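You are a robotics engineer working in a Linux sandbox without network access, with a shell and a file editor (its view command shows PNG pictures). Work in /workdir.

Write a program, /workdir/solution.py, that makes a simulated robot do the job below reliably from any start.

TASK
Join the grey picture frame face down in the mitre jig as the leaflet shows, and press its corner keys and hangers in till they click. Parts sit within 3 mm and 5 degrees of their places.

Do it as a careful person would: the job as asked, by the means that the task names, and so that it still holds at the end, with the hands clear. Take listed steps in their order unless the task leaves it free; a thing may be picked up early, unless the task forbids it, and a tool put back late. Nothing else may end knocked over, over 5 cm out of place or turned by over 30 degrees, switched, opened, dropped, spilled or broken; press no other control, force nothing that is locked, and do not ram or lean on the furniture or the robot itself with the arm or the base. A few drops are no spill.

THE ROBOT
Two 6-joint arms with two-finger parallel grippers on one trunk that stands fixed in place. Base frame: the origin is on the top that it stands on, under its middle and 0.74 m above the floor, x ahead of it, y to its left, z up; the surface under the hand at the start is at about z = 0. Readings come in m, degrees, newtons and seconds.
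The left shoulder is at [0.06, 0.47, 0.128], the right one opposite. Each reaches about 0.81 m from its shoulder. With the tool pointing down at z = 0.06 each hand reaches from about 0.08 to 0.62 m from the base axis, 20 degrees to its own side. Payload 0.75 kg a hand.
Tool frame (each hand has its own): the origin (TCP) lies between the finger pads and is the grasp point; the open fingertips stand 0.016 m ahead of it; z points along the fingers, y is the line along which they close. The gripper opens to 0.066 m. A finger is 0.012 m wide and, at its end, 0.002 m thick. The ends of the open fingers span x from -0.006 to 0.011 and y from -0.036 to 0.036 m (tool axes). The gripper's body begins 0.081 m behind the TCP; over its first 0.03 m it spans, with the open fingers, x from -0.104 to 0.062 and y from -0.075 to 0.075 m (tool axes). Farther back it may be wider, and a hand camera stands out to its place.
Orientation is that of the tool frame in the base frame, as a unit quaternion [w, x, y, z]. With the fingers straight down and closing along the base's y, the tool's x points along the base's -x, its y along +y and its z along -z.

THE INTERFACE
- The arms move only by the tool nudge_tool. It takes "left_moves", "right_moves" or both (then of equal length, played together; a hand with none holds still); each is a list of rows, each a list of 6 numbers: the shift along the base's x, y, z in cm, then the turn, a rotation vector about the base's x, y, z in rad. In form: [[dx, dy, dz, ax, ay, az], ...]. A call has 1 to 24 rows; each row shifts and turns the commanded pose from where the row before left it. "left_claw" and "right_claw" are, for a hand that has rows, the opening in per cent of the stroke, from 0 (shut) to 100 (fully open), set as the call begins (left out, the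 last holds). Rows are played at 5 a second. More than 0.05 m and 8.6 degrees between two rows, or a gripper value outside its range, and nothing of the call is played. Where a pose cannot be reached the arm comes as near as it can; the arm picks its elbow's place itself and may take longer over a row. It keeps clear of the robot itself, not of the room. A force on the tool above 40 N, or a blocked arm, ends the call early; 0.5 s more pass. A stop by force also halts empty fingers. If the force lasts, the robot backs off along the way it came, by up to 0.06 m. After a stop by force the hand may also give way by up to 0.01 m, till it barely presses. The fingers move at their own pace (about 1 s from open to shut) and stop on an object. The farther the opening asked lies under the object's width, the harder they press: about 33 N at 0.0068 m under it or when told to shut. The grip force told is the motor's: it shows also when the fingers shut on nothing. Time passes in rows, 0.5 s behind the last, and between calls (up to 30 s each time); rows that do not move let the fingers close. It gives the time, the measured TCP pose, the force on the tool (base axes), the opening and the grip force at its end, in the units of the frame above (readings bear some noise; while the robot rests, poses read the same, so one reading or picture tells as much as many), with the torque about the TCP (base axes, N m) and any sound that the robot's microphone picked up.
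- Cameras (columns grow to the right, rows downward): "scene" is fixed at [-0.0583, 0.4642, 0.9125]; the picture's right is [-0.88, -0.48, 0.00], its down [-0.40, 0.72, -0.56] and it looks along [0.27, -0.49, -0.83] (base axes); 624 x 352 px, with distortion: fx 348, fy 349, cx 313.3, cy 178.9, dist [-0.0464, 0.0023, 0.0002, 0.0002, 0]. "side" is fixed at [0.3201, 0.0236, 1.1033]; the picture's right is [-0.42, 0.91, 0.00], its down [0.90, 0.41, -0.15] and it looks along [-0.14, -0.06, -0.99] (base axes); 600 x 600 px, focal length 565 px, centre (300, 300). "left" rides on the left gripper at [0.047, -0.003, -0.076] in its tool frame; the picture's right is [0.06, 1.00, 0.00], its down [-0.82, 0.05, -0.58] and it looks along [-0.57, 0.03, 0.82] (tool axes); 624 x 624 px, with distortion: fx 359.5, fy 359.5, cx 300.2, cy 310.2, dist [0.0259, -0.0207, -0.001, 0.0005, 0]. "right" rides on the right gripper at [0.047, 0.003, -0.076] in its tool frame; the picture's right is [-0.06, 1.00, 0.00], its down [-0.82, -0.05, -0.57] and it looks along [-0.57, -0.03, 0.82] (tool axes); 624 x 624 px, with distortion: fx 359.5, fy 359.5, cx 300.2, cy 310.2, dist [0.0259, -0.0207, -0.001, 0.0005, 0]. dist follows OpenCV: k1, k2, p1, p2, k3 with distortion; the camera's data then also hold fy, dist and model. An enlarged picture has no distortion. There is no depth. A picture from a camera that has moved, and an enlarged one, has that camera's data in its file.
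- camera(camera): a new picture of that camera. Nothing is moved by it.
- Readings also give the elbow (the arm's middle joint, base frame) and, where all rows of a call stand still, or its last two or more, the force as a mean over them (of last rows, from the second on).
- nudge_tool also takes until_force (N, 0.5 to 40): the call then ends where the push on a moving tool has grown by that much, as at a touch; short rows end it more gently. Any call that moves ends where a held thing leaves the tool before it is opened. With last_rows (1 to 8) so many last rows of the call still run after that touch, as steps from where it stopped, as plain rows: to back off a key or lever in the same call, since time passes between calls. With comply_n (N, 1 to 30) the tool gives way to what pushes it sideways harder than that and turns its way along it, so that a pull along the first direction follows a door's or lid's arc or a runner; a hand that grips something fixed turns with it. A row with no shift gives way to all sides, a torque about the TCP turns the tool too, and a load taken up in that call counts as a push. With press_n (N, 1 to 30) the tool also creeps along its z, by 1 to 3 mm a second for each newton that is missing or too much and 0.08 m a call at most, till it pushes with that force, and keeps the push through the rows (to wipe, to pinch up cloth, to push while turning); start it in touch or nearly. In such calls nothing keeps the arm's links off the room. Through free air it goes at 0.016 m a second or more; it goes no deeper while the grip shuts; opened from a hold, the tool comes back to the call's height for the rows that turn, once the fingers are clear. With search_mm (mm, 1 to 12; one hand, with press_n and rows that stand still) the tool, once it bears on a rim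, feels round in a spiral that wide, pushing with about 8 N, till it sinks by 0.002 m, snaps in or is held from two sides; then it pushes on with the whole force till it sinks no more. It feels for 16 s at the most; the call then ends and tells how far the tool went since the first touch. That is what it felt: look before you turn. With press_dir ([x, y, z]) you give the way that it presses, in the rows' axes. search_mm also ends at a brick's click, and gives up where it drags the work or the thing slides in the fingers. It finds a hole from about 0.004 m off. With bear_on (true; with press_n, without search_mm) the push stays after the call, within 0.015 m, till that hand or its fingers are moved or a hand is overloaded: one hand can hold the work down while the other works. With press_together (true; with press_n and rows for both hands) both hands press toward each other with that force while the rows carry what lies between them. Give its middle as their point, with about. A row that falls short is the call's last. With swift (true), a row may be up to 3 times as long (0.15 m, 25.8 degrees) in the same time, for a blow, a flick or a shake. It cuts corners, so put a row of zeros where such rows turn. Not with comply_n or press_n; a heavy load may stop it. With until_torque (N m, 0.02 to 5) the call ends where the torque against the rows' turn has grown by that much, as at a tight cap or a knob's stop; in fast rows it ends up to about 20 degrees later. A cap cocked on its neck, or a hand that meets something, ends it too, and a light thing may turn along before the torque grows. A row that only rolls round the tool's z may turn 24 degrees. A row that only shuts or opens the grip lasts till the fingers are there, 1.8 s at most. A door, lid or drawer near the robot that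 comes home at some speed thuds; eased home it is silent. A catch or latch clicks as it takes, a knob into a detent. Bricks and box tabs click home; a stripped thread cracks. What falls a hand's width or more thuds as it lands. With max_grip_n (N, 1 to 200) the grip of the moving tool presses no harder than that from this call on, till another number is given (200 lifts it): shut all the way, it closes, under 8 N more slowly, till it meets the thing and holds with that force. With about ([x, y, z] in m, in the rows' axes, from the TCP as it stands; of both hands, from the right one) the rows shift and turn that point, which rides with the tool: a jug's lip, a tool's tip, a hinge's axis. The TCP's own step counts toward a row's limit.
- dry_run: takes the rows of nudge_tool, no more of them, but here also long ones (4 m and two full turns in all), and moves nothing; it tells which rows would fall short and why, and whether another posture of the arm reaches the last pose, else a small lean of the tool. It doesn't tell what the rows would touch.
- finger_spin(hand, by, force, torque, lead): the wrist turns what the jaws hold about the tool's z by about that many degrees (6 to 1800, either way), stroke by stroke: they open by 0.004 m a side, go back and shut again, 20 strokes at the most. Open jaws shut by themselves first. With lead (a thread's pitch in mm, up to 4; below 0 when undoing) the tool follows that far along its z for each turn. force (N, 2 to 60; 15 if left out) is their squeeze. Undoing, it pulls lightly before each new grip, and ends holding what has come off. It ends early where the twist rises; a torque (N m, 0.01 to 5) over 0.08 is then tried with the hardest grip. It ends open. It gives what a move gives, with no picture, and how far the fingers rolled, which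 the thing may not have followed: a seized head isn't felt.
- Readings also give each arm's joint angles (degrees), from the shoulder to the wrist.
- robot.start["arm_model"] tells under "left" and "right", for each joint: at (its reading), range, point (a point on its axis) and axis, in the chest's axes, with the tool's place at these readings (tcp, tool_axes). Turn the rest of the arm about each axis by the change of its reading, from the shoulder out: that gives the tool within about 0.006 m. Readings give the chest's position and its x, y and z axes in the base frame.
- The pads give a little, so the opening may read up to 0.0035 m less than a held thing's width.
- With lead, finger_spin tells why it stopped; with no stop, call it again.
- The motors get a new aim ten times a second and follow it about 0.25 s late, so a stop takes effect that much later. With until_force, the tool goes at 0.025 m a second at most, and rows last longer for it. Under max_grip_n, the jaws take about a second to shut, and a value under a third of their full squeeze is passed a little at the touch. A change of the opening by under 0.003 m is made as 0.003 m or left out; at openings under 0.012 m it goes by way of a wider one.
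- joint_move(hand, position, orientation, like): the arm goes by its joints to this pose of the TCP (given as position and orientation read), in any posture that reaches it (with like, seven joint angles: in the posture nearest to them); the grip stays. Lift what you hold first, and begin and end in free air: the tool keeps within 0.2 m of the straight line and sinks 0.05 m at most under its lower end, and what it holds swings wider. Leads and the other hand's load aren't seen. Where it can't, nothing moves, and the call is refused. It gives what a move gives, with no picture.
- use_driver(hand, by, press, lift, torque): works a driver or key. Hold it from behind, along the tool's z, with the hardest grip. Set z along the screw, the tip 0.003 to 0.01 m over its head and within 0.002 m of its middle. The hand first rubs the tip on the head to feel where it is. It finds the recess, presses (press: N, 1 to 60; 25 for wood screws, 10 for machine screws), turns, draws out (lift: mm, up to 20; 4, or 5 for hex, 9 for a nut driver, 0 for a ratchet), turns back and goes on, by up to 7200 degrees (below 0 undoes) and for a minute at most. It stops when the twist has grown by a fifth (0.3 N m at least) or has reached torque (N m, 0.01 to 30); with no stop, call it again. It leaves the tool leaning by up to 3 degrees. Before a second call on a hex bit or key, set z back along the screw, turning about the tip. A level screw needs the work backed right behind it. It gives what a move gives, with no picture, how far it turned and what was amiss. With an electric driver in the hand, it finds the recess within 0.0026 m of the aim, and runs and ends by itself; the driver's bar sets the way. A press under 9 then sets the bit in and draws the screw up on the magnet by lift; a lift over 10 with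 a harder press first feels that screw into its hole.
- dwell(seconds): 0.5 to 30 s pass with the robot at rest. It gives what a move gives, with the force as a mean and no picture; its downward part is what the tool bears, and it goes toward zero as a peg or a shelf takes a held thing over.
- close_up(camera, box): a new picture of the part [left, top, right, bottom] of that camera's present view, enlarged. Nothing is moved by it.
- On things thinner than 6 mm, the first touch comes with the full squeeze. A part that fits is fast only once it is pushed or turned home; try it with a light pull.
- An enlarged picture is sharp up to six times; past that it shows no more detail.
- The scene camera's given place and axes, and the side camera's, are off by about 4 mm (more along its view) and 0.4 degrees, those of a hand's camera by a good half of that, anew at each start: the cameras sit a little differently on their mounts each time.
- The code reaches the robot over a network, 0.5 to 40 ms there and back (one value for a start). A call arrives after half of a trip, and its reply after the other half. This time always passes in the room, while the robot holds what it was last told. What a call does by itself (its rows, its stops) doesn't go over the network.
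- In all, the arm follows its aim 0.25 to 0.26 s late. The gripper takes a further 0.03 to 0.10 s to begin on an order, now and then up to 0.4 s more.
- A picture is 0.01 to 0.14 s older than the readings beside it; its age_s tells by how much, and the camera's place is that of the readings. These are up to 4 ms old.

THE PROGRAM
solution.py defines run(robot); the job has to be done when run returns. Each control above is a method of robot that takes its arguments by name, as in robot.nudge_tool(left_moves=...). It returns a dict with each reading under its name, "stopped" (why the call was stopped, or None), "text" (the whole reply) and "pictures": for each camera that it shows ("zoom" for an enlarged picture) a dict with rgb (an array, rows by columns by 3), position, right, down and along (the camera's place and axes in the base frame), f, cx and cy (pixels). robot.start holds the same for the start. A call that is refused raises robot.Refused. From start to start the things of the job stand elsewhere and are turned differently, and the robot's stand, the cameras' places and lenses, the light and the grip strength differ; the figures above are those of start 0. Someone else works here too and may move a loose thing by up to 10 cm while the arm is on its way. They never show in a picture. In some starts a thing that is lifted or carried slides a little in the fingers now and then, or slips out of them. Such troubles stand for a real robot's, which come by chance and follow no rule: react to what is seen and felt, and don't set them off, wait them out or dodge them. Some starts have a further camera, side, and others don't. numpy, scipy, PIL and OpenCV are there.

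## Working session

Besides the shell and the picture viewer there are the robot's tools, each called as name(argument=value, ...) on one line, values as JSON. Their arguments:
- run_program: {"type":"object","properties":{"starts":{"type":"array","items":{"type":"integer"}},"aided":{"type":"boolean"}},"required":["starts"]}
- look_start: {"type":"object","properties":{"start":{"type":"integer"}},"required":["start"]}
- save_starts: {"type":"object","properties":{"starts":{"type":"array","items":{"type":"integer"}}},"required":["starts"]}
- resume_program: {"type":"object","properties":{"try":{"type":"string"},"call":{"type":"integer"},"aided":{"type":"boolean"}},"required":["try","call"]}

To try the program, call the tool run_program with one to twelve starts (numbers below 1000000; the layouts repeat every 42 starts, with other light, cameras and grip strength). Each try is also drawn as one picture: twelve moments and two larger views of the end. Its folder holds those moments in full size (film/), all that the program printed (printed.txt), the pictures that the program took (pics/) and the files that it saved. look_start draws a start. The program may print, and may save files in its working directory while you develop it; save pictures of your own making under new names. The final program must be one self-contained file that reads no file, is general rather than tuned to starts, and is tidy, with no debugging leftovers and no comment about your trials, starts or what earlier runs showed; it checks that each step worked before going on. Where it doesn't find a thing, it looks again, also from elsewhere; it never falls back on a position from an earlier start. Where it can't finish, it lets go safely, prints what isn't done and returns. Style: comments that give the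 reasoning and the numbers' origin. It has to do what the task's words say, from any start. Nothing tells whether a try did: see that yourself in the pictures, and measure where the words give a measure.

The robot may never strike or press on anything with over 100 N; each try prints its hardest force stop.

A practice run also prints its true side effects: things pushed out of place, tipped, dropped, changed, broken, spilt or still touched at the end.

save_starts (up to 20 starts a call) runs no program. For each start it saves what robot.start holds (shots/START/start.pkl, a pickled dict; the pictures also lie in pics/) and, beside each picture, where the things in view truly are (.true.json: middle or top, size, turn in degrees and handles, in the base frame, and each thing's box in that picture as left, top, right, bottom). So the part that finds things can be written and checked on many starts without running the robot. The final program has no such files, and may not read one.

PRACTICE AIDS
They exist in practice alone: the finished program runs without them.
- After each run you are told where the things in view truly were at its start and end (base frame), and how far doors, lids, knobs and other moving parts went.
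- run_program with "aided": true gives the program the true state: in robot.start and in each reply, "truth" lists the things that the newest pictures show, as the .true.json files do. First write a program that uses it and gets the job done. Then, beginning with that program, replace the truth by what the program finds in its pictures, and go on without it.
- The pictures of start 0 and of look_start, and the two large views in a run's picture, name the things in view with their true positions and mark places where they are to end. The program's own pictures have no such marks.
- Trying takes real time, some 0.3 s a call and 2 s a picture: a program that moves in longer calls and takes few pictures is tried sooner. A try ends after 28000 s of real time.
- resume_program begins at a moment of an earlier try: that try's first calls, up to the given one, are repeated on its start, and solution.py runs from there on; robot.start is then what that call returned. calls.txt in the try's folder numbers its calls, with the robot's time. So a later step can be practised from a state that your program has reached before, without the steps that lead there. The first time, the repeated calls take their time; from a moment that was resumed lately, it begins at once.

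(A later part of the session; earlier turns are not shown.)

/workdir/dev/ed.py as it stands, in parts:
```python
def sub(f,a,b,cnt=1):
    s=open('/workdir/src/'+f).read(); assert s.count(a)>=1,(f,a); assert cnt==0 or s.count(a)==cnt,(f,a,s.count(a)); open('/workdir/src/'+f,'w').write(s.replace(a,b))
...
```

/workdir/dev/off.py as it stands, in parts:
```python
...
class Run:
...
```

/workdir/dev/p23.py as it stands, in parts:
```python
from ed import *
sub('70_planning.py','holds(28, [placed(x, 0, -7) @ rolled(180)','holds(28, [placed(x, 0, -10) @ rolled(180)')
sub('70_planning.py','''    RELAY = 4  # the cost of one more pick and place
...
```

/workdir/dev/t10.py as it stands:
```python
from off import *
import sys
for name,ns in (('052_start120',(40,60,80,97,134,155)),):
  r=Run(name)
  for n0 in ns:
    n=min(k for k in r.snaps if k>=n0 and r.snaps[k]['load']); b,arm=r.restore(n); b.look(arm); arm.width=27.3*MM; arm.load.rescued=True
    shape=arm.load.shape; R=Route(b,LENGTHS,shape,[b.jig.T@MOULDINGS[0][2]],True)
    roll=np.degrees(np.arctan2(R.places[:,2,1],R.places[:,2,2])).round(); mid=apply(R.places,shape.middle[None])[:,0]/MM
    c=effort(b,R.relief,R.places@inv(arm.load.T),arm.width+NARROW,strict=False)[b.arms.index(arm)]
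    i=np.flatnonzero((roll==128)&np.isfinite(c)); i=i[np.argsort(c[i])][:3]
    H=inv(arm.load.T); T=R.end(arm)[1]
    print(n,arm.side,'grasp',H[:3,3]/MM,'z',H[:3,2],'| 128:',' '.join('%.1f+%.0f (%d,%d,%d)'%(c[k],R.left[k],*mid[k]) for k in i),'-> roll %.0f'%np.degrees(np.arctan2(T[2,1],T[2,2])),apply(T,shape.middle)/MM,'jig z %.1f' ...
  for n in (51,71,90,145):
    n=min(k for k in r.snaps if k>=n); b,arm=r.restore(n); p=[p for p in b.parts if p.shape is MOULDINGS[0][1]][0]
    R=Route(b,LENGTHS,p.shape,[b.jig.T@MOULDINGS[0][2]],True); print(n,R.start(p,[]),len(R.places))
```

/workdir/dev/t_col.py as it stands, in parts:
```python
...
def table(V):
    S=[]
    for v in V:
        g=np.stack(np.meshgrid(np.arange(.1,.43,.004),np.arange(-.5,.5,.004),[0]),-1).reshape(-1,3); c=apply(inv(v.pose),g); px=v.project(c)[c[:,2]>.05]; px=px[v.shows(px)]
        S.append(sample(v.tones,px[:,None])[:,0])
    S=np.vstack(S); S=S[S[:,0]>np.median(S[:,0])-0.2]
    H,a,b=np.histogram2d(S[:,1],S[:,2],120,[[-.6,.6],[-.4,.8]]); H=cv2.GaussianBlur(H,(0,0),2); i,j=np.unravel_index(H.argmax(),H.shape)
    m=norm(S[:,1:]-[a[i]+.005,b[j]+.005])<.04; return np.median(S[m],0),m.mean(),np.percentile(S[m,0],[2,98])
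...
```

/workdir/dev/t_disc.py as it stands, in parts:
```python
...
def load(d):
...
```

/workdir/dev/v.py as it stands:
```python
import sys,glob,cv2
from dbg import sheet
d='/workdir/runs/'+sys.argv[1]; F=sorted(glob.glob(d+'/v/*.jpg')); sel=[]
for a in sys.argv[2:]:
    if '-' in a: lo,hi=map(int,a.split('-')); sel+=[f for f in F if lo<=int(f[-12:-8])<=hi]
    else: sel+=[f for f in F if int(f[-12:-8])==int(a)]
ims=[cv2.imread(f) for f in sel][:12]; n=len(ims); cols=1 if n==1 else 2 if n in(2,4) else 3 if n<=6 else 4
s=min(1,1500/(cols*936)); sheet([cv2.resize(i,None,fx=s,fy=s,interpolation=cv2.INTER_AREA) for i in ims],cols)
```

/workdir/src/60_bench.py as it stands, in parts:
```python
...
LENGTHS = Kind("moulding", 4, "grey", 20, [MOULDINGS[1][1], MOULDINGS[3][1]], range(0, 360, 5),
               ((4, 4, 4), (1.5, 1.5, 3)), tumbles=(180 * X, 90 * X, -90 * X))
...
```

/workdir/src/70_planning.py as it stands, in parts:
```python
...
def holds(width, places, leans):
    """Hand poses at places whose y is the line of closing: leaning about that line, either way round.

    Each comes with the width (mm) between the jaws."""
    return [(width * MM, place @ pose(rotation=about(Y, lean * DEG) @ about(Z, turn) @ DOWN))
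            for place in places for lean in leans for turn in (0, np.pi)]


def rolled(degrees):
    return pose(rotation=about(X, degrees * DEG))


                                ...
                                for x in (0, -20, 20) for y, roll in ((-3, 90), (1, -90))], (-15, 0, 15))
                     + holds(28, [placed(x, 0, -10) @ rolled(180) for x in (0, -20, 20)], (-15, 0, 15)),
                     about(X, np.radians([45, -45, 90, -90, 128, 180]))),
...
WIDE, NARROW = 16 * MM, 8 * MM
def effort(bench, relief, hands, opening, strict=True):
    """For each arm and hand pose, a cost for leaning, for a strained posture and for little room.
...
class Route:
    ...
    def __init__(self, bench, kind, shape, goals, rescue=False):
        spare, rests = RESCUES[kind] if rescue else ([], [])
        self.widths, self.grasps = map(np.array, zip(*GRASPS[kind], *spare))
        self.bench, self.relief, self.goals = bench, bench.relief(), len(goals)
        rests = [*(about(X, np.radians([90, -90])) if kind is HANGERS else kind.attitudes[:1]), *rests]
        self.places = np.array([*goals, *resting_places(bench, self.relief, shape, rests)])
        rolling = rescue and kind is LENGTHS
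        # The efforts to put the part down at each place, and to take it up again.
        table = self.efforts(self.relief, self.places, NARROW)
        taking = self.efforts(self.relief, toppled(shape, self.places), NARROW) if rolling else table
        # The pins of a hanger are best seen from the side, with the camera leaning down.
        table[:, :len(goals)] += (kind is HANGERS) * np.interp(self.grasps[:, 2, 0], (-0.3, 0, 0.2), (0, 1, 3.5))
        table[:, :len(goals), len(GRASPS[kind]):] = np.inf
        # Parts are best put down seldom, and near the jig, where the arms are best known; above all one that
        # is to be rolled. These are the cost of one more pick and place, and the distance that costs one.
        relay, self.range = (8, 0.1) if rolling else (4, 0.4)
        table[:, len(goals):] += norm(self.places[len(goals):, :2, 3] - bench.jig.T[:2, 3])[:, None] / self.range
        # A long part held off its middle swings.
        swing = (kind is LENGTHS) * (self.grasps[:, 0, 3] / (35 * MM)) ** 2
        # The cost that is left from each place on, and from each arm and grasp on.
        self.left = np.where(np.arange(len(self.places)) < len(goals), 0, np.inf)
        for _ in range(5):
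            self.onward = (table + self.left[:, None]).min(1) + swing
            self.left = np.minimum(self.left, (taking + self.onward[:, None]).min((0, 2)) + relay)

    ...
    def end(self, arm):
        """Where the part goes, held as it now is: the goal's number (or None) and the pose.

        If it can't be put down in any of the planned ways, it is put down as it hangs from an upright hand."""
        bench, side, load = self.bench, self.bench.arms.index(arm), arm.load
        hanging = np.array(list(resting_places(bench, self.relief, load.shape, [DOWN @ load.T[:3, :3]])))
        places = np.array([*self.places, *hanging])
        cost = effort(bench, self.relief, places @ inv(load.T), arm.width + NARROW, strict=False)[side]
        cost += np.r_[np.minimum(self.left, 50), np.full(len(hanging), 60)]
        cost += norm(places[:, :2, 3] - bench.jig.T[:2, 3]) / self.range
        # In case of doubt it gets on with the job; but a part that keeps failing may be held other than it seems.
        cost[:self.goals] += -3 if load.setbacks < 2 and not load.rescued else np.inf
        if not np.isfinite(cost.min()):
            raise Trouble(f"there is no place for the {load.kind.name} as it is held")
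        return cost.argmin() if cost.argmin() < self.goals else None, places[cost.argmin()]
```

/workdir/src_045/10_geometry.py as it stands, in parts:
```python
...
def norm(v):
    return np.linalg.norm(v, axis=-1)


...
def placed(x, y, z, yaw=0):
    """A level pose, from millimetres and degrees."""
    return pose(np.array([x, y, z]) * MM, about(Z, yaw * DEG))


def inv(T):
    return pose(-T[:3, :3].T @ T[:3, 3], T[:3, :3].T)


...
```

```bash
cd /workdir/dev; cat > t11.py <<'E'
from off import *
import sys
r=Run(sys.argv[1])
for a in sys.argv[2:]:
    lo,hi=map(int,a.split('-'))
    for n in range(lo,hi+1):
        name,kw,rep=r.L[n]
        side='left' if 'left_moves' in kw or kw.get('camera')=='left' else 'right'
        t=[u for u in rep.get('truth') or [] if u['name'].endswith('moulding')]
        p=np.array(rep.get(side+'_position',[0,0,0]))
        u=min(t,key=lambda u:norm(p-u['centre'])) if t else None
        print(n,name,side,kw.get(side+'_claw'),p*1000,rep.get(side+'_opening'),rep.get(side+'_contact_force'),u and (np.array(u['centre'])*1000,u['tilt']))
    print()
E
python t11.py 053_start120 42-52 75-85 106-118; python t11.py 052_start120 101-112 159-168; python v.py 053_start120 36 43 57 64
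```

```text
42 nudge_tool left None [292.2 -13.4  73.2] 0.0273 [-1.2, 16.9, 0.2] (array([291.0, -21.0,  65.0]), 127)
43 camera left None [0 0 0] None None (array([291.0, -21.0,  65.0]), 127)
44 nudge_tool left None [288.4 -15.2  51.9] 0.0273 [-1.8, 16.6, 2.0] (array([287.0, -23.0,  44.0]), 127)
45 nudge_tool left None [287.9 -15.1  40.4] 0.0273 [0.1, -2.2, 3.5] (array([286.0, -22.0,  32.0]), 127)
46 nudge_tool left 48.939393939393945 [287.9 -15.2  40.2] 0.0322 [-0.3, 5.9, 3.4] (array([302.0, -22.0,  24.0]), 180)
47 nudge_tool left None [287.8 -15.1  40.0] 0.0322 [-0.5, 6.2, 3.3] (array([302.0, -22.0,  24.0]), 180)
48 nudge_tool left None [280.8 -14.9  39.7] 0.0319 [1.9, 8.9, 5.5] (array([302.0, -22.0,  24.0]), 180)
49 nudge_tool left 58.03030303030303 [281.9 -14.7  41.7] 0.0368 [1.6, 7.1, 7.0] (array([302.0, -22.0,  24.0]), 180)
50 nudge_tool left None [281.9 -14.7  41.7] 0.0368 [1.4, 6.2, 6.3] (array([302.0, -22.0,  24.0]), 180)
51 nudge_tool left None [251.3 -15.8  60.3] 0.0377 [0.8, 0.4, -7.4] (array([302.0, -22.0,  24.0]), 180)
52 nudge_tool left None [251.3 -15.5  98.3] 0.0377 [1.3, -0.9, -7.0] (array([302.0, -22.0,  24.0]), 180)

75 nudge_tool right None [ 116.7 -166.1   57.1] 0.0273 [-0.5, 3.1, 6.4] (array([ 130.0, -174.0,   52.0]), 128)
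76 camera right None [0 0 0] None None (array([ 130.0, -174.0,   52.0]), 128)
77 nudge_tool right None [ 114.8 -167.7   34.0] 0.0273 [3.0, -8.0, 3.8] (array([ 128.0, -175.0,   29.0]), 128)
78 nudge_tool right None [ 114.9 -165.9   22.4] 0.0273 [0.2, -5.8, 5.4] (array([ 128.0, -173.0,   18.0]), 128)
79 nudge_tool right 48.939393939393945 [ 115.3 -165.4   22.3] 0.0322 [0.4, -6.4, 5.1] None
80 nudge_tool right None [ 115.4 -165.5   22.2] 0.0322 [0.3, -5.8, 3.0] None
81 nudge_tool right None [ 111.4 -166.4   21.3] 0.031 [9.8, -10.9, 8.0] None
82 nudge_tool right 58.03030303030303 [ 112.6 -166.5   23.0] 0.0357 [10.1, -9.1, 13.4] None
83 nudge_tool right None [ 112.6 -166.4   23.0] 0.0357 [9.3, -8.3, 12.3] None
84 nudge_tool right None [  83.0 -165.8   43.1] 0.038 [0.1, 1.9, -8.7] None
85 nudge_tool right None [  82.6 -165.5   81.0] 0.038 [0.9, -1.3, -9.4] None

106 nudge_tool right None [274.1 -26.4  69.5] 0.0273 [-0.3, -14.8, 1.4] (array([287.0, -35.0,  64.0]), 128)
107 camera right None [0 0 0] None None (array([287.0, -35.0,  64.0]), 128)
108 nudge_tool right None [273.3 -25.7  49.1] 0.0273 [1.0, -4.5, 3.7] (array([286.0, -34.0,  44.0]), 127)
109 nudge_tool right None [273.3 -26.6  38.2] 0.0273 [0.7, 3.4, 4.3] (array([286.0, -35.0,  33.0]), 127)
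110 nudge_tool right None [273.4 -26.8  36.3] 0.0273 [-1.6, -2.7, 5.1] (array([286.0, -35.0,  31.0]), 128)
111 nudge_tool right 48.939393939393945 [274.3 -27.8  36.7] 0.0325 [-0.9, -3.4, 5.4] (array([289.0, -35.0,  31.0]), 138)
112 nudge_tool right None [274.4 -27.8  36.7] 0.0322 [-1.5, -2.7, 5.4] (array([289.0, -35.0,  31.0]), 139)
113 nudge_tool right None [274.5 -27.8  36.7] 0.0322 [-1.0, -3.5, 5.7] (array([289.0, -35.0,  31.0]), 139)
114 nudge_tool right None [267.3 -26.7  36.9] 0.0328 [2.4, 5.6, 5.8] (array([285.0, -35.0,  31.0]), 124)
115 nudge_tool right 58.03030303030303 [268.3 -26.6  38.4] 0.0374 [3.0, -2.6, 6.2] (array([281.0, -35.0,  31.0]), 111)
116 nudge_tool right None [268.3 -26.6  38.5] 0.0374 [3.0, -2.6, 7.2] (array([281.0, -35.0,  31.0]), 111)
117 nudge_tool right None [239.6 -26.1  58.8] 0.0386 [1.1, 4.1, -8.0] (array([273.0, -35.0,  28.0]), 90)
118 nudge_tool right None [239.4 -27.1  97.9] 0.0386 [0.6, -1.6, -8.3] (array([273.0, -35.0,  28.0]), 90)

101 nudge_tool left None [290.9   9.4  71.2] 0.0273 [-0.5, 12.0, 1.8] (array([289.0, -14.0,  64.0]), 127)
102 camera left None [0 0 0] None None (array([289.0, -14.0,  64.0]), 127)
103 nudge_tool left None [290.5  10.3  50.7] 0.0273 [-0.6, -3.1, 3.8] (array([288.0, -13.0,  43.0]), 128)
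104 nudge_tool left None [291.1  10.6  39.2] 0.0273 [0.1, -2.6, 6.3] (array([288.0, -13.0,  31.0]), 127)
105 nudge_tool left None [291.2  10.5  39.1] 0.0273 [-2.2, 5.1, 7.6] (array([288.0, -13.0,  31.0]), 127)
106 nudge_tool left 48.939393939393945 [291.7  11.0  39.8] 0.0316 [-1.9, 4.3, 7.4] (array([287.0, -13.0,  31.0]), 123)
107 nudge_tool left None [291.6  11.0  39.8] 0.0316 [-2.3, 4.6, 8.8] (array([287.0, -13.0,  31.0]), 123)
108 nudge_tool left None [286.3  11.3  39.8] 0.0316 [3.2, -5.0, 6.6] (array([285.0, -13.0,  31.0]), 116)
109 nudge_tool left 58.03030303030303 [287.4  11.3  42.2] 0.0371 [2.3, 5.6, 7.3] (array([284.0, -13.0,  31.0]), 115)
110 nudge_tool left None [287.3  11.4  42.2] 0.0371 [3.2, 5.1, 7.6] (array([284.0, -13.0,  31.0]), 114)
111 nudge_tool left None [256.9  11.0  61.0] 0.0386 [3.3, -15.3, -6.5] (array([275.0, -13.0,  28.0]), 90)
112 nudge_tool left None [375.8 372.4 172.6] 0.0386 [10.8, -6.7, 0.4] None

159 nudge_tool left None [131.5 241.4  59.8] 0.0273 [-3.6, -10.9, -5.9] (array([130.0, 236.0,  50.0]), 127)
160 camera left None [0 0 0] None None (array([130.0, 236.0,  50.0]), 127)
161 nudge_tool left None [126.5 239.4  39.9] 0.0273 [3.5, 7.5, 3.9] (array([124.0, 235.0,  30.0]), 128)
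162 nudge_tool left None [125.6 236.6  28.4] 0.0273 [0.8, 5.4, 4.8] (array([123.0, 232.0,  18.0]), 128)
163 nudge_tool left 48.939393939393945 [126.0 236.6  29.1] 0.0319 [1.8, 9.1, 5.9] (array([122.0, 232.0,  17.0]), 126)
164 nudge_tool left None [125.9 236.4  29.1] 0.0319 [1.2, 6.8, 6.1] (array([122.0, 232.0,  17.0]), 125)
165 nudge_tool left None [120.9 236.9  28.8] 0.031 [8.3, 8.0, 7.8] (array([119.0, 232.0,  17.0]), 118)
166 nudge_tool left 58.03030303030303 [121.6 236.9  30.7] 0.036 [10.3, 9.5, 12.4] (array([119.0, 232.0,  17.0]), 117)
167 nudge_tool left None [121.4 236.9  30.7] 0.036 [9.6, 9.5, 14.2] (array([119.0, 232.0,  17.0]), 117)
168 nudge_tool left None [ 91.1 237.8  50.2] 0.038 [2.9, 0.1, -10.4] (array([106.0, 232.0,  14.0]), 90)
```

View /workdir/dev/m.png

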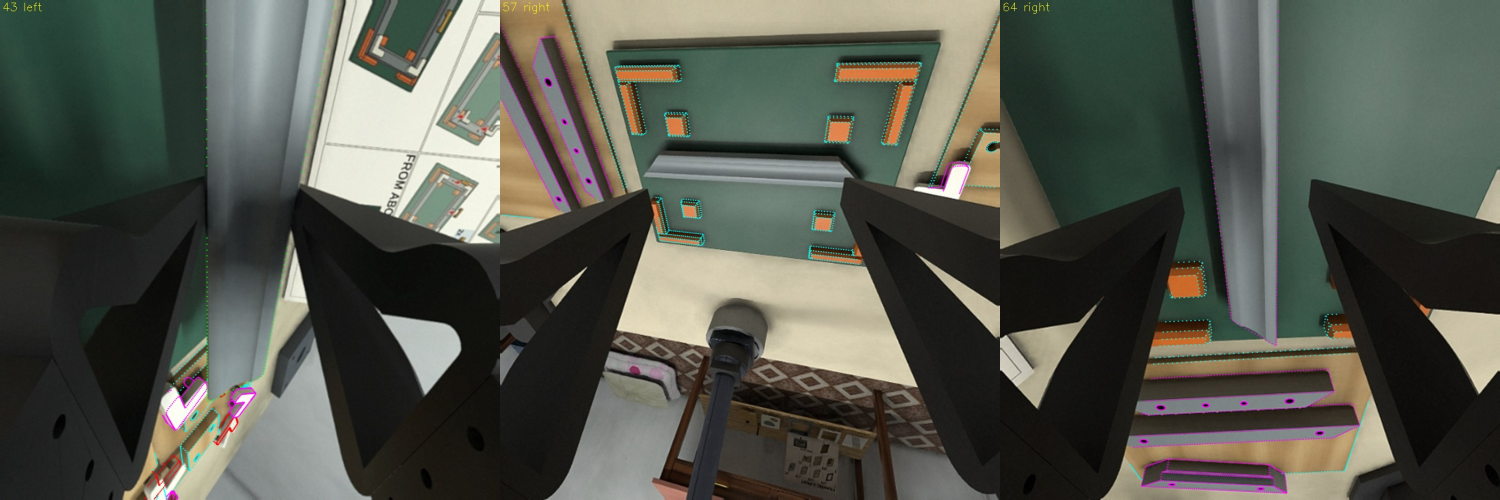

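```bash
cd /workdir/dev; cat > p24.py <<'E'
from ed import *
f='70_planning.py'
sub(f,'holds(28, [placed(x, 0, -10) @ rolled(180)','holds(28, [placed(x, 0, -7) @ rolled(180)')
sub(f,'''        rolling = rescue and kind is LENGTHS
''','''        rolling = self.rolling = rescue and kind is LENGTHS
''')
sub(f,'''        cost = effort(bench, self.relief, places @ inv(load.T), arm.width + NARROW, strict=False)[side]
''','''        # Under a moulding that is laid over, the lower finger may open against the table.
        opening = arm.width + NARROW * (not self.rolling)
        cost = effort(bench, self.relief, places @ inv(load.T), opening, strict=False)[side]
''')
E
python p24.py && python t10.py; cd ..; python build.py e_flip
```

```text
42 left grasp [-1.3  0.2 -4.7] z [0.0 0.0 1.0] | 128: 13.8+19 (134,152,17) 13.8+19 (135,192,17) 13.8+19 (134,112,17) -> roll 128 [293.0 -28.6  31.2] jig z 0.0
62 right grasp [20.2  0.1 -5.2] z [0.0 0.0 1.0] | 128: 11.0+19 (130,-167,17) 11.0+19 (131,-127,17) 11.0+19 (130,-207,17) -> roll 128 [292.3 -29.2  31.2] jig z 0.0
82 left grasp [-0.6  0.2 -4.4] z [-0.0  0.0  1.0] | 128: 14.0+19 (134,152,17) 14.0+19 (134,192,17) 14.0+19 (133,112,17) -> roll 128 [292.4 -29.3  31.2] jig z 0.0
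99 left grasp [-0.2  0.2 -5.8] z [-0.0  0.0  1.0] | 128: 7.2+19 (133,150,17) 7.2+19 (133,190,17) 7.3+19 (132,110,17) -> roll 128 [290.8 -11.5  31.2] jig z 0.0
136 right grasp [-0.8 -0.0 -4.3] z [0.0 0.0 1.0] | 128: 16.3+19 (129,-168,17) 16.3+19 (129,-208,17) 16.3+19 (291,-30,31) -> roll 128 [291.5 -30.1  31.2] jig z 0.0
157 left grasp [ 0.3 -0.1 -7.2] z [0.0 0.0 1.0] | 128: 3.4+19 (133,191,17) 3.4+19 (134,231,17) 3.6+19 (291,-29,31) -> roll 128 [291.3 -30.0  31.2] jig z 0.0
51 (np.float64(23.750211090436913), (np.int64(1), np.int64(89), np.int64(0))) 19
71 (np.float64(23.72447000258336), (np.int64(1), np.int64(89), np.int64(0))) 33
90 (np.float64(24.36799642484923), (np.int64(0), np.int64(88), np.int64(0))) 103
145 (np.float64(23.60501255996632), (np.int64(1), np.int64(88), np.int64(0))) 33
2217 lines
```

run_program(starts=[1,8,15,22,29,36], aided=true)

```text
start 1: the program ran to its end; ended at 234 s after 127 calls; force stops 0; side effects: none; picture: runs/054_start1/film.png
truly, at the start (base frame, m): plain long moulding middle [0.315, 0.367, 0.016], turned 6.0 degrees; plain short moulding middle [0.361, 0.503, 0.016], turned -159.0 degrees; drilled long moulding middle [0.309, 0.427, 0.016], turned 6.0 degrees; drilled short moulding middle [0.321, 0.307, 0.016], turned 6.0 degrees; corner key middle [0.27, -0.334, 0.009], turned 106.0 degrees; corner key middle [0.181, -0.123, 0.012], turned -108.0 degrees; corner key middle [0.255, -0.227, 0.017], turned 180.0 degrees; corner key middle [0.36, -0.331, 0.009], turned 140.0 degrees; bridge hanger middle [0.349, -0.21, 0.011], turned 103.0 degrees; bridge hanger middle [0.427, -0.314, 0.007], turned 83.0 degrees; fittings board middle [0.31, -0.21, 0.009], turned -90.0 degrees; mitre jig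 middle [0.29, 0.07, 0.014], turned -90.0 degrees; moulding board middle [0.312, 0.397, 0.003], turned -84.0 degrees; joining leaflet middle [0.563, 0.024, 0.133], turned -87.0 degrees; lantern plinth middle [0.564, -0.382, 0.012], turned -64.0 degrees
truly, at the end (base frame, m): plain long moulding middle [0.214, 0.071, 0.024], turned -90.0 degrees; plain short moulding middle [0.29, -0.036, 0.024], turned 0.0 degrees; drilled long moulding middle [0.366, 0.07, 0.024], turned 90.0 degrees; drilled short moulding middle [0.29, 0.176, 0.024], turned -180.0 degrees; corner key middle [0.27, -0.334, 0.009], turned 106.0 degrees; corner key middle [0.181, -0.123, 0.012], turned -108.0 degrees; corner key middle [0.255, -0.227, 0.017], turned 180.0 degrees; corner key middle [0.36, -0.331, 0.009], turned 140.0 degrees; bridge hanger middle [0.349, -0.21, 0.011], turned 103.0 degrees; bridge hanger middle [0.427, -0.314, 0.007], turned 83.0 degrees; mitre jig middle [0.29, 0.07, 0.014], turned -90.0 degrees; fittings board middle [0.31, -0.21, 0.009], turned -90.0 degrees; joining leaflet middle [0.563, 0.024, 0.133], turned -87.0 degrees; lantern plinth middle [0.564, -0.382, 0.012], turned -64.0 degrees; moulding board middle [0.312, 0.397, 0.003], turned -84.0 degrees
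Setback: let go on purpose

start 8: the program ran to its end; ended at 908 s after 427 calls; force stops 0; side effects: none; picture: runs/054_start8/film.png
truly, at the start (base frame, m): plain long moulding middle [0.293, 0.257, 0.016], turned -6.0 degrees; plain short moulding middle [0.28, 0.398, 0.016], turned -174.0 degrees; drilled long moulding middle [0.3, 0.317, 0.016], turned -6.0 degrees; drilled short moulding middle [0.232, 0.19, 0.016], turned -10.0 degrees; corner key middle [0.443, -0.397, 0.012], turned 61.0 degrees; corner key middle [0.298, -0.325, 0.016], turned 112.0 degrees; corner key middle [0.337, -0.256, 0.017], turned -96.0 degrees; corner key middle [0.288, -0.432, 0.009], turned -33.0 degrees; bridge hanger middle [0.221, -0.379, 0.011], turned -1.0 degrees; bridge hanger middle [0.395, -0.325, 0.011], turned 1.0 degrees; mitre jig middle [0.29, -0.03, 0.014], turned -90.0 degrees; fittings board middle [0.323, -0.312, 0.009], turned -96.0 degrees; joining leaflet middle [0.579, -0.052, 0.133], turned -89.0 degrees; moulding board middle [0.296, 0.287, 0.003], turned -96.0 degrees; lantern plinth middle [0.587, -0.489, 0.012], turned -89.0 degrees
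truly, at the end (base frame, m): plain long moulding middle [0.214, -0.03, 0.024], turned -90.0 degrees; plain short moulding middle [0.29, -0.136, 0.024], turned 0.0 degrees; drilled long moulding middle [0.366, -0.03, 0.024], turned 90.0 degrees; drilled short moulding middle [0.289, 0.076, 0.024], turned 180.0 degrees; corner key middle [0.443, -0.397, 0.012], turned 61.0 degrees; corner key middle [0.298, -0.325, 0.016], turned 112.0 degrees; corner key middle [0.337, -0.256, 0.017], turned -96.0 degrees; corner key middle [0.288, -0.432, 0.009], turned -33.0 degrees; bridge hanger middle [0.221, -0.379, 0.011], turned -1.0 degrees; bridge hanger middle [0.395, -0.325, 0.011], turned 1.0 degrees; mitre jig middle [0.29, -0.03, 0.014], turned -90.0 degrees; fittings board middle [0.323, -0.312, 0.009], turned -96.0 degrees; joining leaflet middle [0.583, -0.052, 0.133], turned -90.0 degrees; moulding board middle [0.296, 0.287, 0.003], turned -96.0 degrees; lantern plinth middle [0.587, -0.489, 0.012], turned -89.0 degrees
Setback: let go on purpose
Setback: the drilled long moulding does not go down in the jig
Setback: the moulding is not where it was
Setback: let go on purpose
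Setback: the moulding is not where it was

start 15: the program ran to its end; ended at 451 s after 225 calls; force stops 0; side effects: none; picture: runs/054_start15/film.png
truly, at the start (base frame, m): plain long moulding middle [0.295, 0.215, 0.016], turned 8.0 degrees; plain short moulding middle [0.278, 0.334, 0.016], turned 8.0 degrees; drilled long moulding middle [0.287, 0.274, 0.016], turned 8.0 degrees; drilled short moulding middle [0.303, 0.155, 0.016], turned 8.0 degrees; corner key middle [0.172, -0.31, 0.009], turned 37.0 degrees; corner key middle [0.238, -0.397, 0.017], turned -90.0 degrees; corner key middle [0.391, -0.447, 0.015], turned -146.0 degrees; corner key middle [0.238, -0.477, 0.009], turned 14.0 degrees; bridge hanger middle [0.29, -0.347, 0.011], turned -155.0 degrees; bridge hanger middle [0.317, -0.47, 0.009], turned 62.0 degrees; mitre jig middle [0.29, -0.08, 0.014], turned -90.0 degrees; joining leaflet middle [0.563, -0.057, 0.133], turned -91.0 degrees; moulding board middle [0.291, 0.244, 0.003], turned -82.0 degrees; fittings board middle [0.31, -0.36, 0.009], turned -90.0 degrees
truly, at the end (base frame, m): plain long moulding middle [0.214, -0.08, 0.024], turned -90.0 degrees; plain short moulding middle [0.29, -0.186, 0.024], turned 0.0 degrees; drilled long moulding middle [0.366, -0.08, 0.024], turned 90.0 degrees; drilled short moulding middle [0.29, 0.026, 0.024], turned -180.0 degrees; corner key middle [0.172, -0.31, 0.009], turned 37.0 degrees; corner key middle [0.238, -0.397, 0.017], turned -90.0 degrees; corner key middle [0.391, -0.447, 0.015], turned -146.0 degrees; corner key middle [0.238, -0.477, 0.009], turned 14.0 degrees; bridge hanger middle [0.29, -0.347, 0.011], turned -155.0 degrees;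 bridge hanger middle [0.317, -0.47, 0.009], turned 62.0 degrees; mitre jig middle [0.29, -0.08, 0.014], turned -90.0 degrees; fittings board middle [0.31, -0.36, 0.009], turned -90.0 degrees; joining leaflet middle [0.563, -0.057, 0.133], turned -91.0 degrees; moulding board middle [0.291, 0.244, 0.003], turned -82.0 degrees
Setback: let go on purpose
Setback: the left arm was stopped in row 20 (left hand): the held thing left the tool; the commanded pose is now the measured one
Setback: let go on purpose
Setback: the moulding has slipped
Setback: the moulding is not where it was
Setback: no hand can take the moulding as it lies

start 22: the program ran to its end; ended at 760 s after 342 calls; force stops 0; side effects: none; picture: runs/054_start22/film.png
truly, at the start (base frame, m): plain long moulding middle [0.363, 0.226, 0.016], turned -1.0 degrees; plain short moulding middle [0.278, 0.399, 0.015], turned -131.0 degrees; drilled long moulding middle [0.314, 0.292, 0.016], turned 1.0 degrees; drilled short moulding middle [0.316, 0.172, 0.016], turned 1.0 degrees; corner key middle [0.243, -0.424, 0.012], turned 107.0 degrees; corner key middle [0.197, -0.228, 0.012], turned 179.0 degrees; corner key middle [0.318, -0.252, 0.017], turned -90.0 degrees; corner key middle [0.41, -0.306, 0.015], turned 171.0 degrees; bridge hanger middle [0.392, -0.217, 0.011], turned -27.0 degrees; bridge hanger middle [0.422, -0.424, 0.009], turned 103.0 degrees; mitre jig middle [0.29, -0.03, 0.014], turned -90.0 degrees; joining leaflet middle [0.576, -0.041, 0.133], turned -93.0 degrees; moulding board middle [0.314, 0.262, 0.003], turned -89.0 degrees; fittings board middle [0.31, -0.31, 0.009], turned -90.0 degrees
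truly, at the end (base frame, m): plain long moulding middle [0.214, -0.03, 0.024], turned -90.0 degrees; plain short moulding middle [0.29, -0.135, 0.024], turned 0.0 degrees; drilled long moulding middle [0.366, -0.03, 0.024], turned 90.0 degrees; drilled short moulding middle [0.291, 0.076, 0.024], turned -180.0 degrees; corner key middle [0.243, -0.424, 0.012], turned 107.0 degrees; corner key middle [0.197, -0.228, 0.012], turned 179.0 degrees; corner key middle [0.318, -0.252, 0.017], turned -90.0 degrees; corner key middle [0.41, -0.306, 0.015], turned 171.0 degrees; bridge hanger middle [0.392, -0.217, 0.011], turned -27.0 degrees; bridge hanger middle [0.422, -0.424, 0.009], turned 103.0 degrees; mitre jig middle [0.29, -0.03, 0.014], turned -90.0 degrees; fittings board middle [0.31, -0.31, 0.009], turned -90.0 degrees; joining leaflet middle [0.576, -0.041, 0.133], turned -93.0 degrees; moulding board middle [0.314, 0.262, 0.003], turned -89.0 degrees
Setback: let go on purpose
Setback: the moulding is not where it was
Setback: let go on purpose
Setback: the moulding is not where it was

start 29: the program ran to its end; ended at 548 s after 272 calls; force stops 0; side effects: none; picture: runs/054_start29/film.png
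truly, at the start (base frame, m): plain long moulding middle [0.287, 0.241, 0.016], turned 1.0 degrees; plain short moulding middle [0.307, 0.41, 0.015], turned 40.0 degrees; drilled long moulding middle [0.286, 0.301, 0.016], turned 1.0 degrees; drilled short moulding middle [0.288, 0.181, 0.016], turned 1.0 degrees; corner key middle [0.331, -0.422, 0.012], turned 126.0 degrees; corner key middle [0.219, -0.274, 0.012], turned -138.0 degrees; corner key middle [0.327, -0.309, 0.016], turned 13.0 degrees; corner key middle [0.408, -0.276, 0.017], turned 31.0 degrees; bridge hanger middle [0.411, -0.219, 0.011], turned 26.0 degrees; bridge hanger middle [0.439, -0.4, 0.009], turned -18.0 degrees; mitre jig middle [0.29, -0.03, 0.014], turned -90.0 degrees; joining leaflet middle [0.58, -0.116, 0.133], turned -92.0 degrees; fittings board middle [0.322, -0.309, 0.009], turned -96.0 degrees; moulding board middle [0.287, 0.271, 0.003], turned -89.0 degrees
truly, at the end (base frame, m): plain long moulding middle [0.214, -0.03, 0.024], turned -90.0 degrees; plain short moulding middle [0.289, -0.136, 0.024], turned 0.0 degrees; drilled long moulding middle [0.366, -0.029, 0.024], turned 90.0 degrees; drilled short moulding middle [0.289, 0.076, 0.024], turned 180.0 degrees; corner key middle [0.331, -0.422, 0.012], turned 126.0 degrees; corner key middle [0.219, -0.274, 0.012], turned -138.0 degrees; corner key middle [0.327, -0.309, 0.016], turned 13.0 degrees; corner key middle [0.408, -0.276, 0.017], turned 31.0 degrees; bridge hanger middle [0.411, -0.219, 0.011], turned 26.0 degrees; bridge hanger middle [0.439, -0.4, 0.009], turned -18.0 degrees; mitre jig middle [0.29, -0.03, 0.014], turned -90.0 degrees; fittings board middle [0.322, -0.309, 0.009], turned -96.0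 degrees; joining leaflet middle [0.58, -0.116, 0.133], turned -92.0 degrees; moulding board middle [0.287, 0.272, 0.003], turned -89.0 degrees; tree leaflet middle [0.549, -0.365, -0.172], turned -90.0 degrees
Setback: let go on purpose
Setback: the moulding does not get down to where it is to lie
Setback: the moulding is not where it was
Setback: let go on purpose

start 36: the program ran to its end; ended at 303 s after 166 calls; force stops 0; side effects: none; picture: runs/054_start36/film.png
truly, at the start (base frame, m): plain long moulding middle [0.325, 0.244, 0.016], turned 1.0 degrees; plain short moulding middle [0.35, 0.364, 0.016], turned 167.0 degrees; drilled long moulding middle [0.213, 0.295, 0.016], turned 3.0 degrees; drilled short moulding middle [0.326, 0.184, 0.016], turned 1.0 degrees; corner key middle [0.362, -0.41, 0.012], turned -169.0 degrees; corner key middle [0.265, -0.309, 0.015], turned -1.0 degrees; corner key middle [0.296, -0.212, 0.012], turned 4.0 degrees; corner key middle [0.376, -0.347, 0.015], turned 134.0 degrees; bridge hanger middle [0.255, -0.393, 0.011], turned -19.0 degrees; bridge hanger middle [0.355, -0.27, 0.011], turned 56.0 degrees; mitre jig middle [0.29, -0.03, 0.014], turned -90.0 degrees; fittings board middle [0.31, -0.31, 0.009], turned -90.0 degrees; joining leaflet middle [0.585, -0.055, 0.133], turned -90.0 degrees; moulding board middle [0.324, 0.274, 0.003], turned -89.0 degrees; lantern plinth middle [0.597, -0.491, 0.012], turned -88.0 degrees
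truly, at the end (base frame, m): plain long moulding middle [0.214, -0.03, 0.024], turned -90.0 degrees; plain short moulding middle [0.29, -0.135, 0.024], turned 0.0 degrees; drilled long moulding middle [0.367, -0.03, 0.024], turned 90.0 degrees; drilled short moulding middle [0.291, 0.076, 0.024], turned -180.0 degrees; corner key middle [0.362, -0.41, 0.012], turned -169.0 degrees; corner key middle [0.265, -0.309, 0.015], turned -1.0 degrees; corner key middle [0.296, -0.212, 0.012], turned 4.0 degrees; corner key middle [0.376, -0.347, 0.015], turned 134.0 degrees; bridge hanger middle [0.255, -0.393, 0.011], turned -19.0 degrees; mitre jig middle [0.29, -0.03, 0.014], turned -90.0 degrees; fittings board middle [0.31, -0.31, 0.009], turned -90.0 degrees; joining leaflet middle [0.585, -0.055, 0.133], turned -90.0 degrees; moulding board middle [0.324, 0.274, 0.003], turned -89.0 degrees
Setback: let go on purpose
Setback: the left arm was stopped in row 5 (left hand): the held thing left the tool; the commanded pose is now the measured one
Setback: let go on purpose
```

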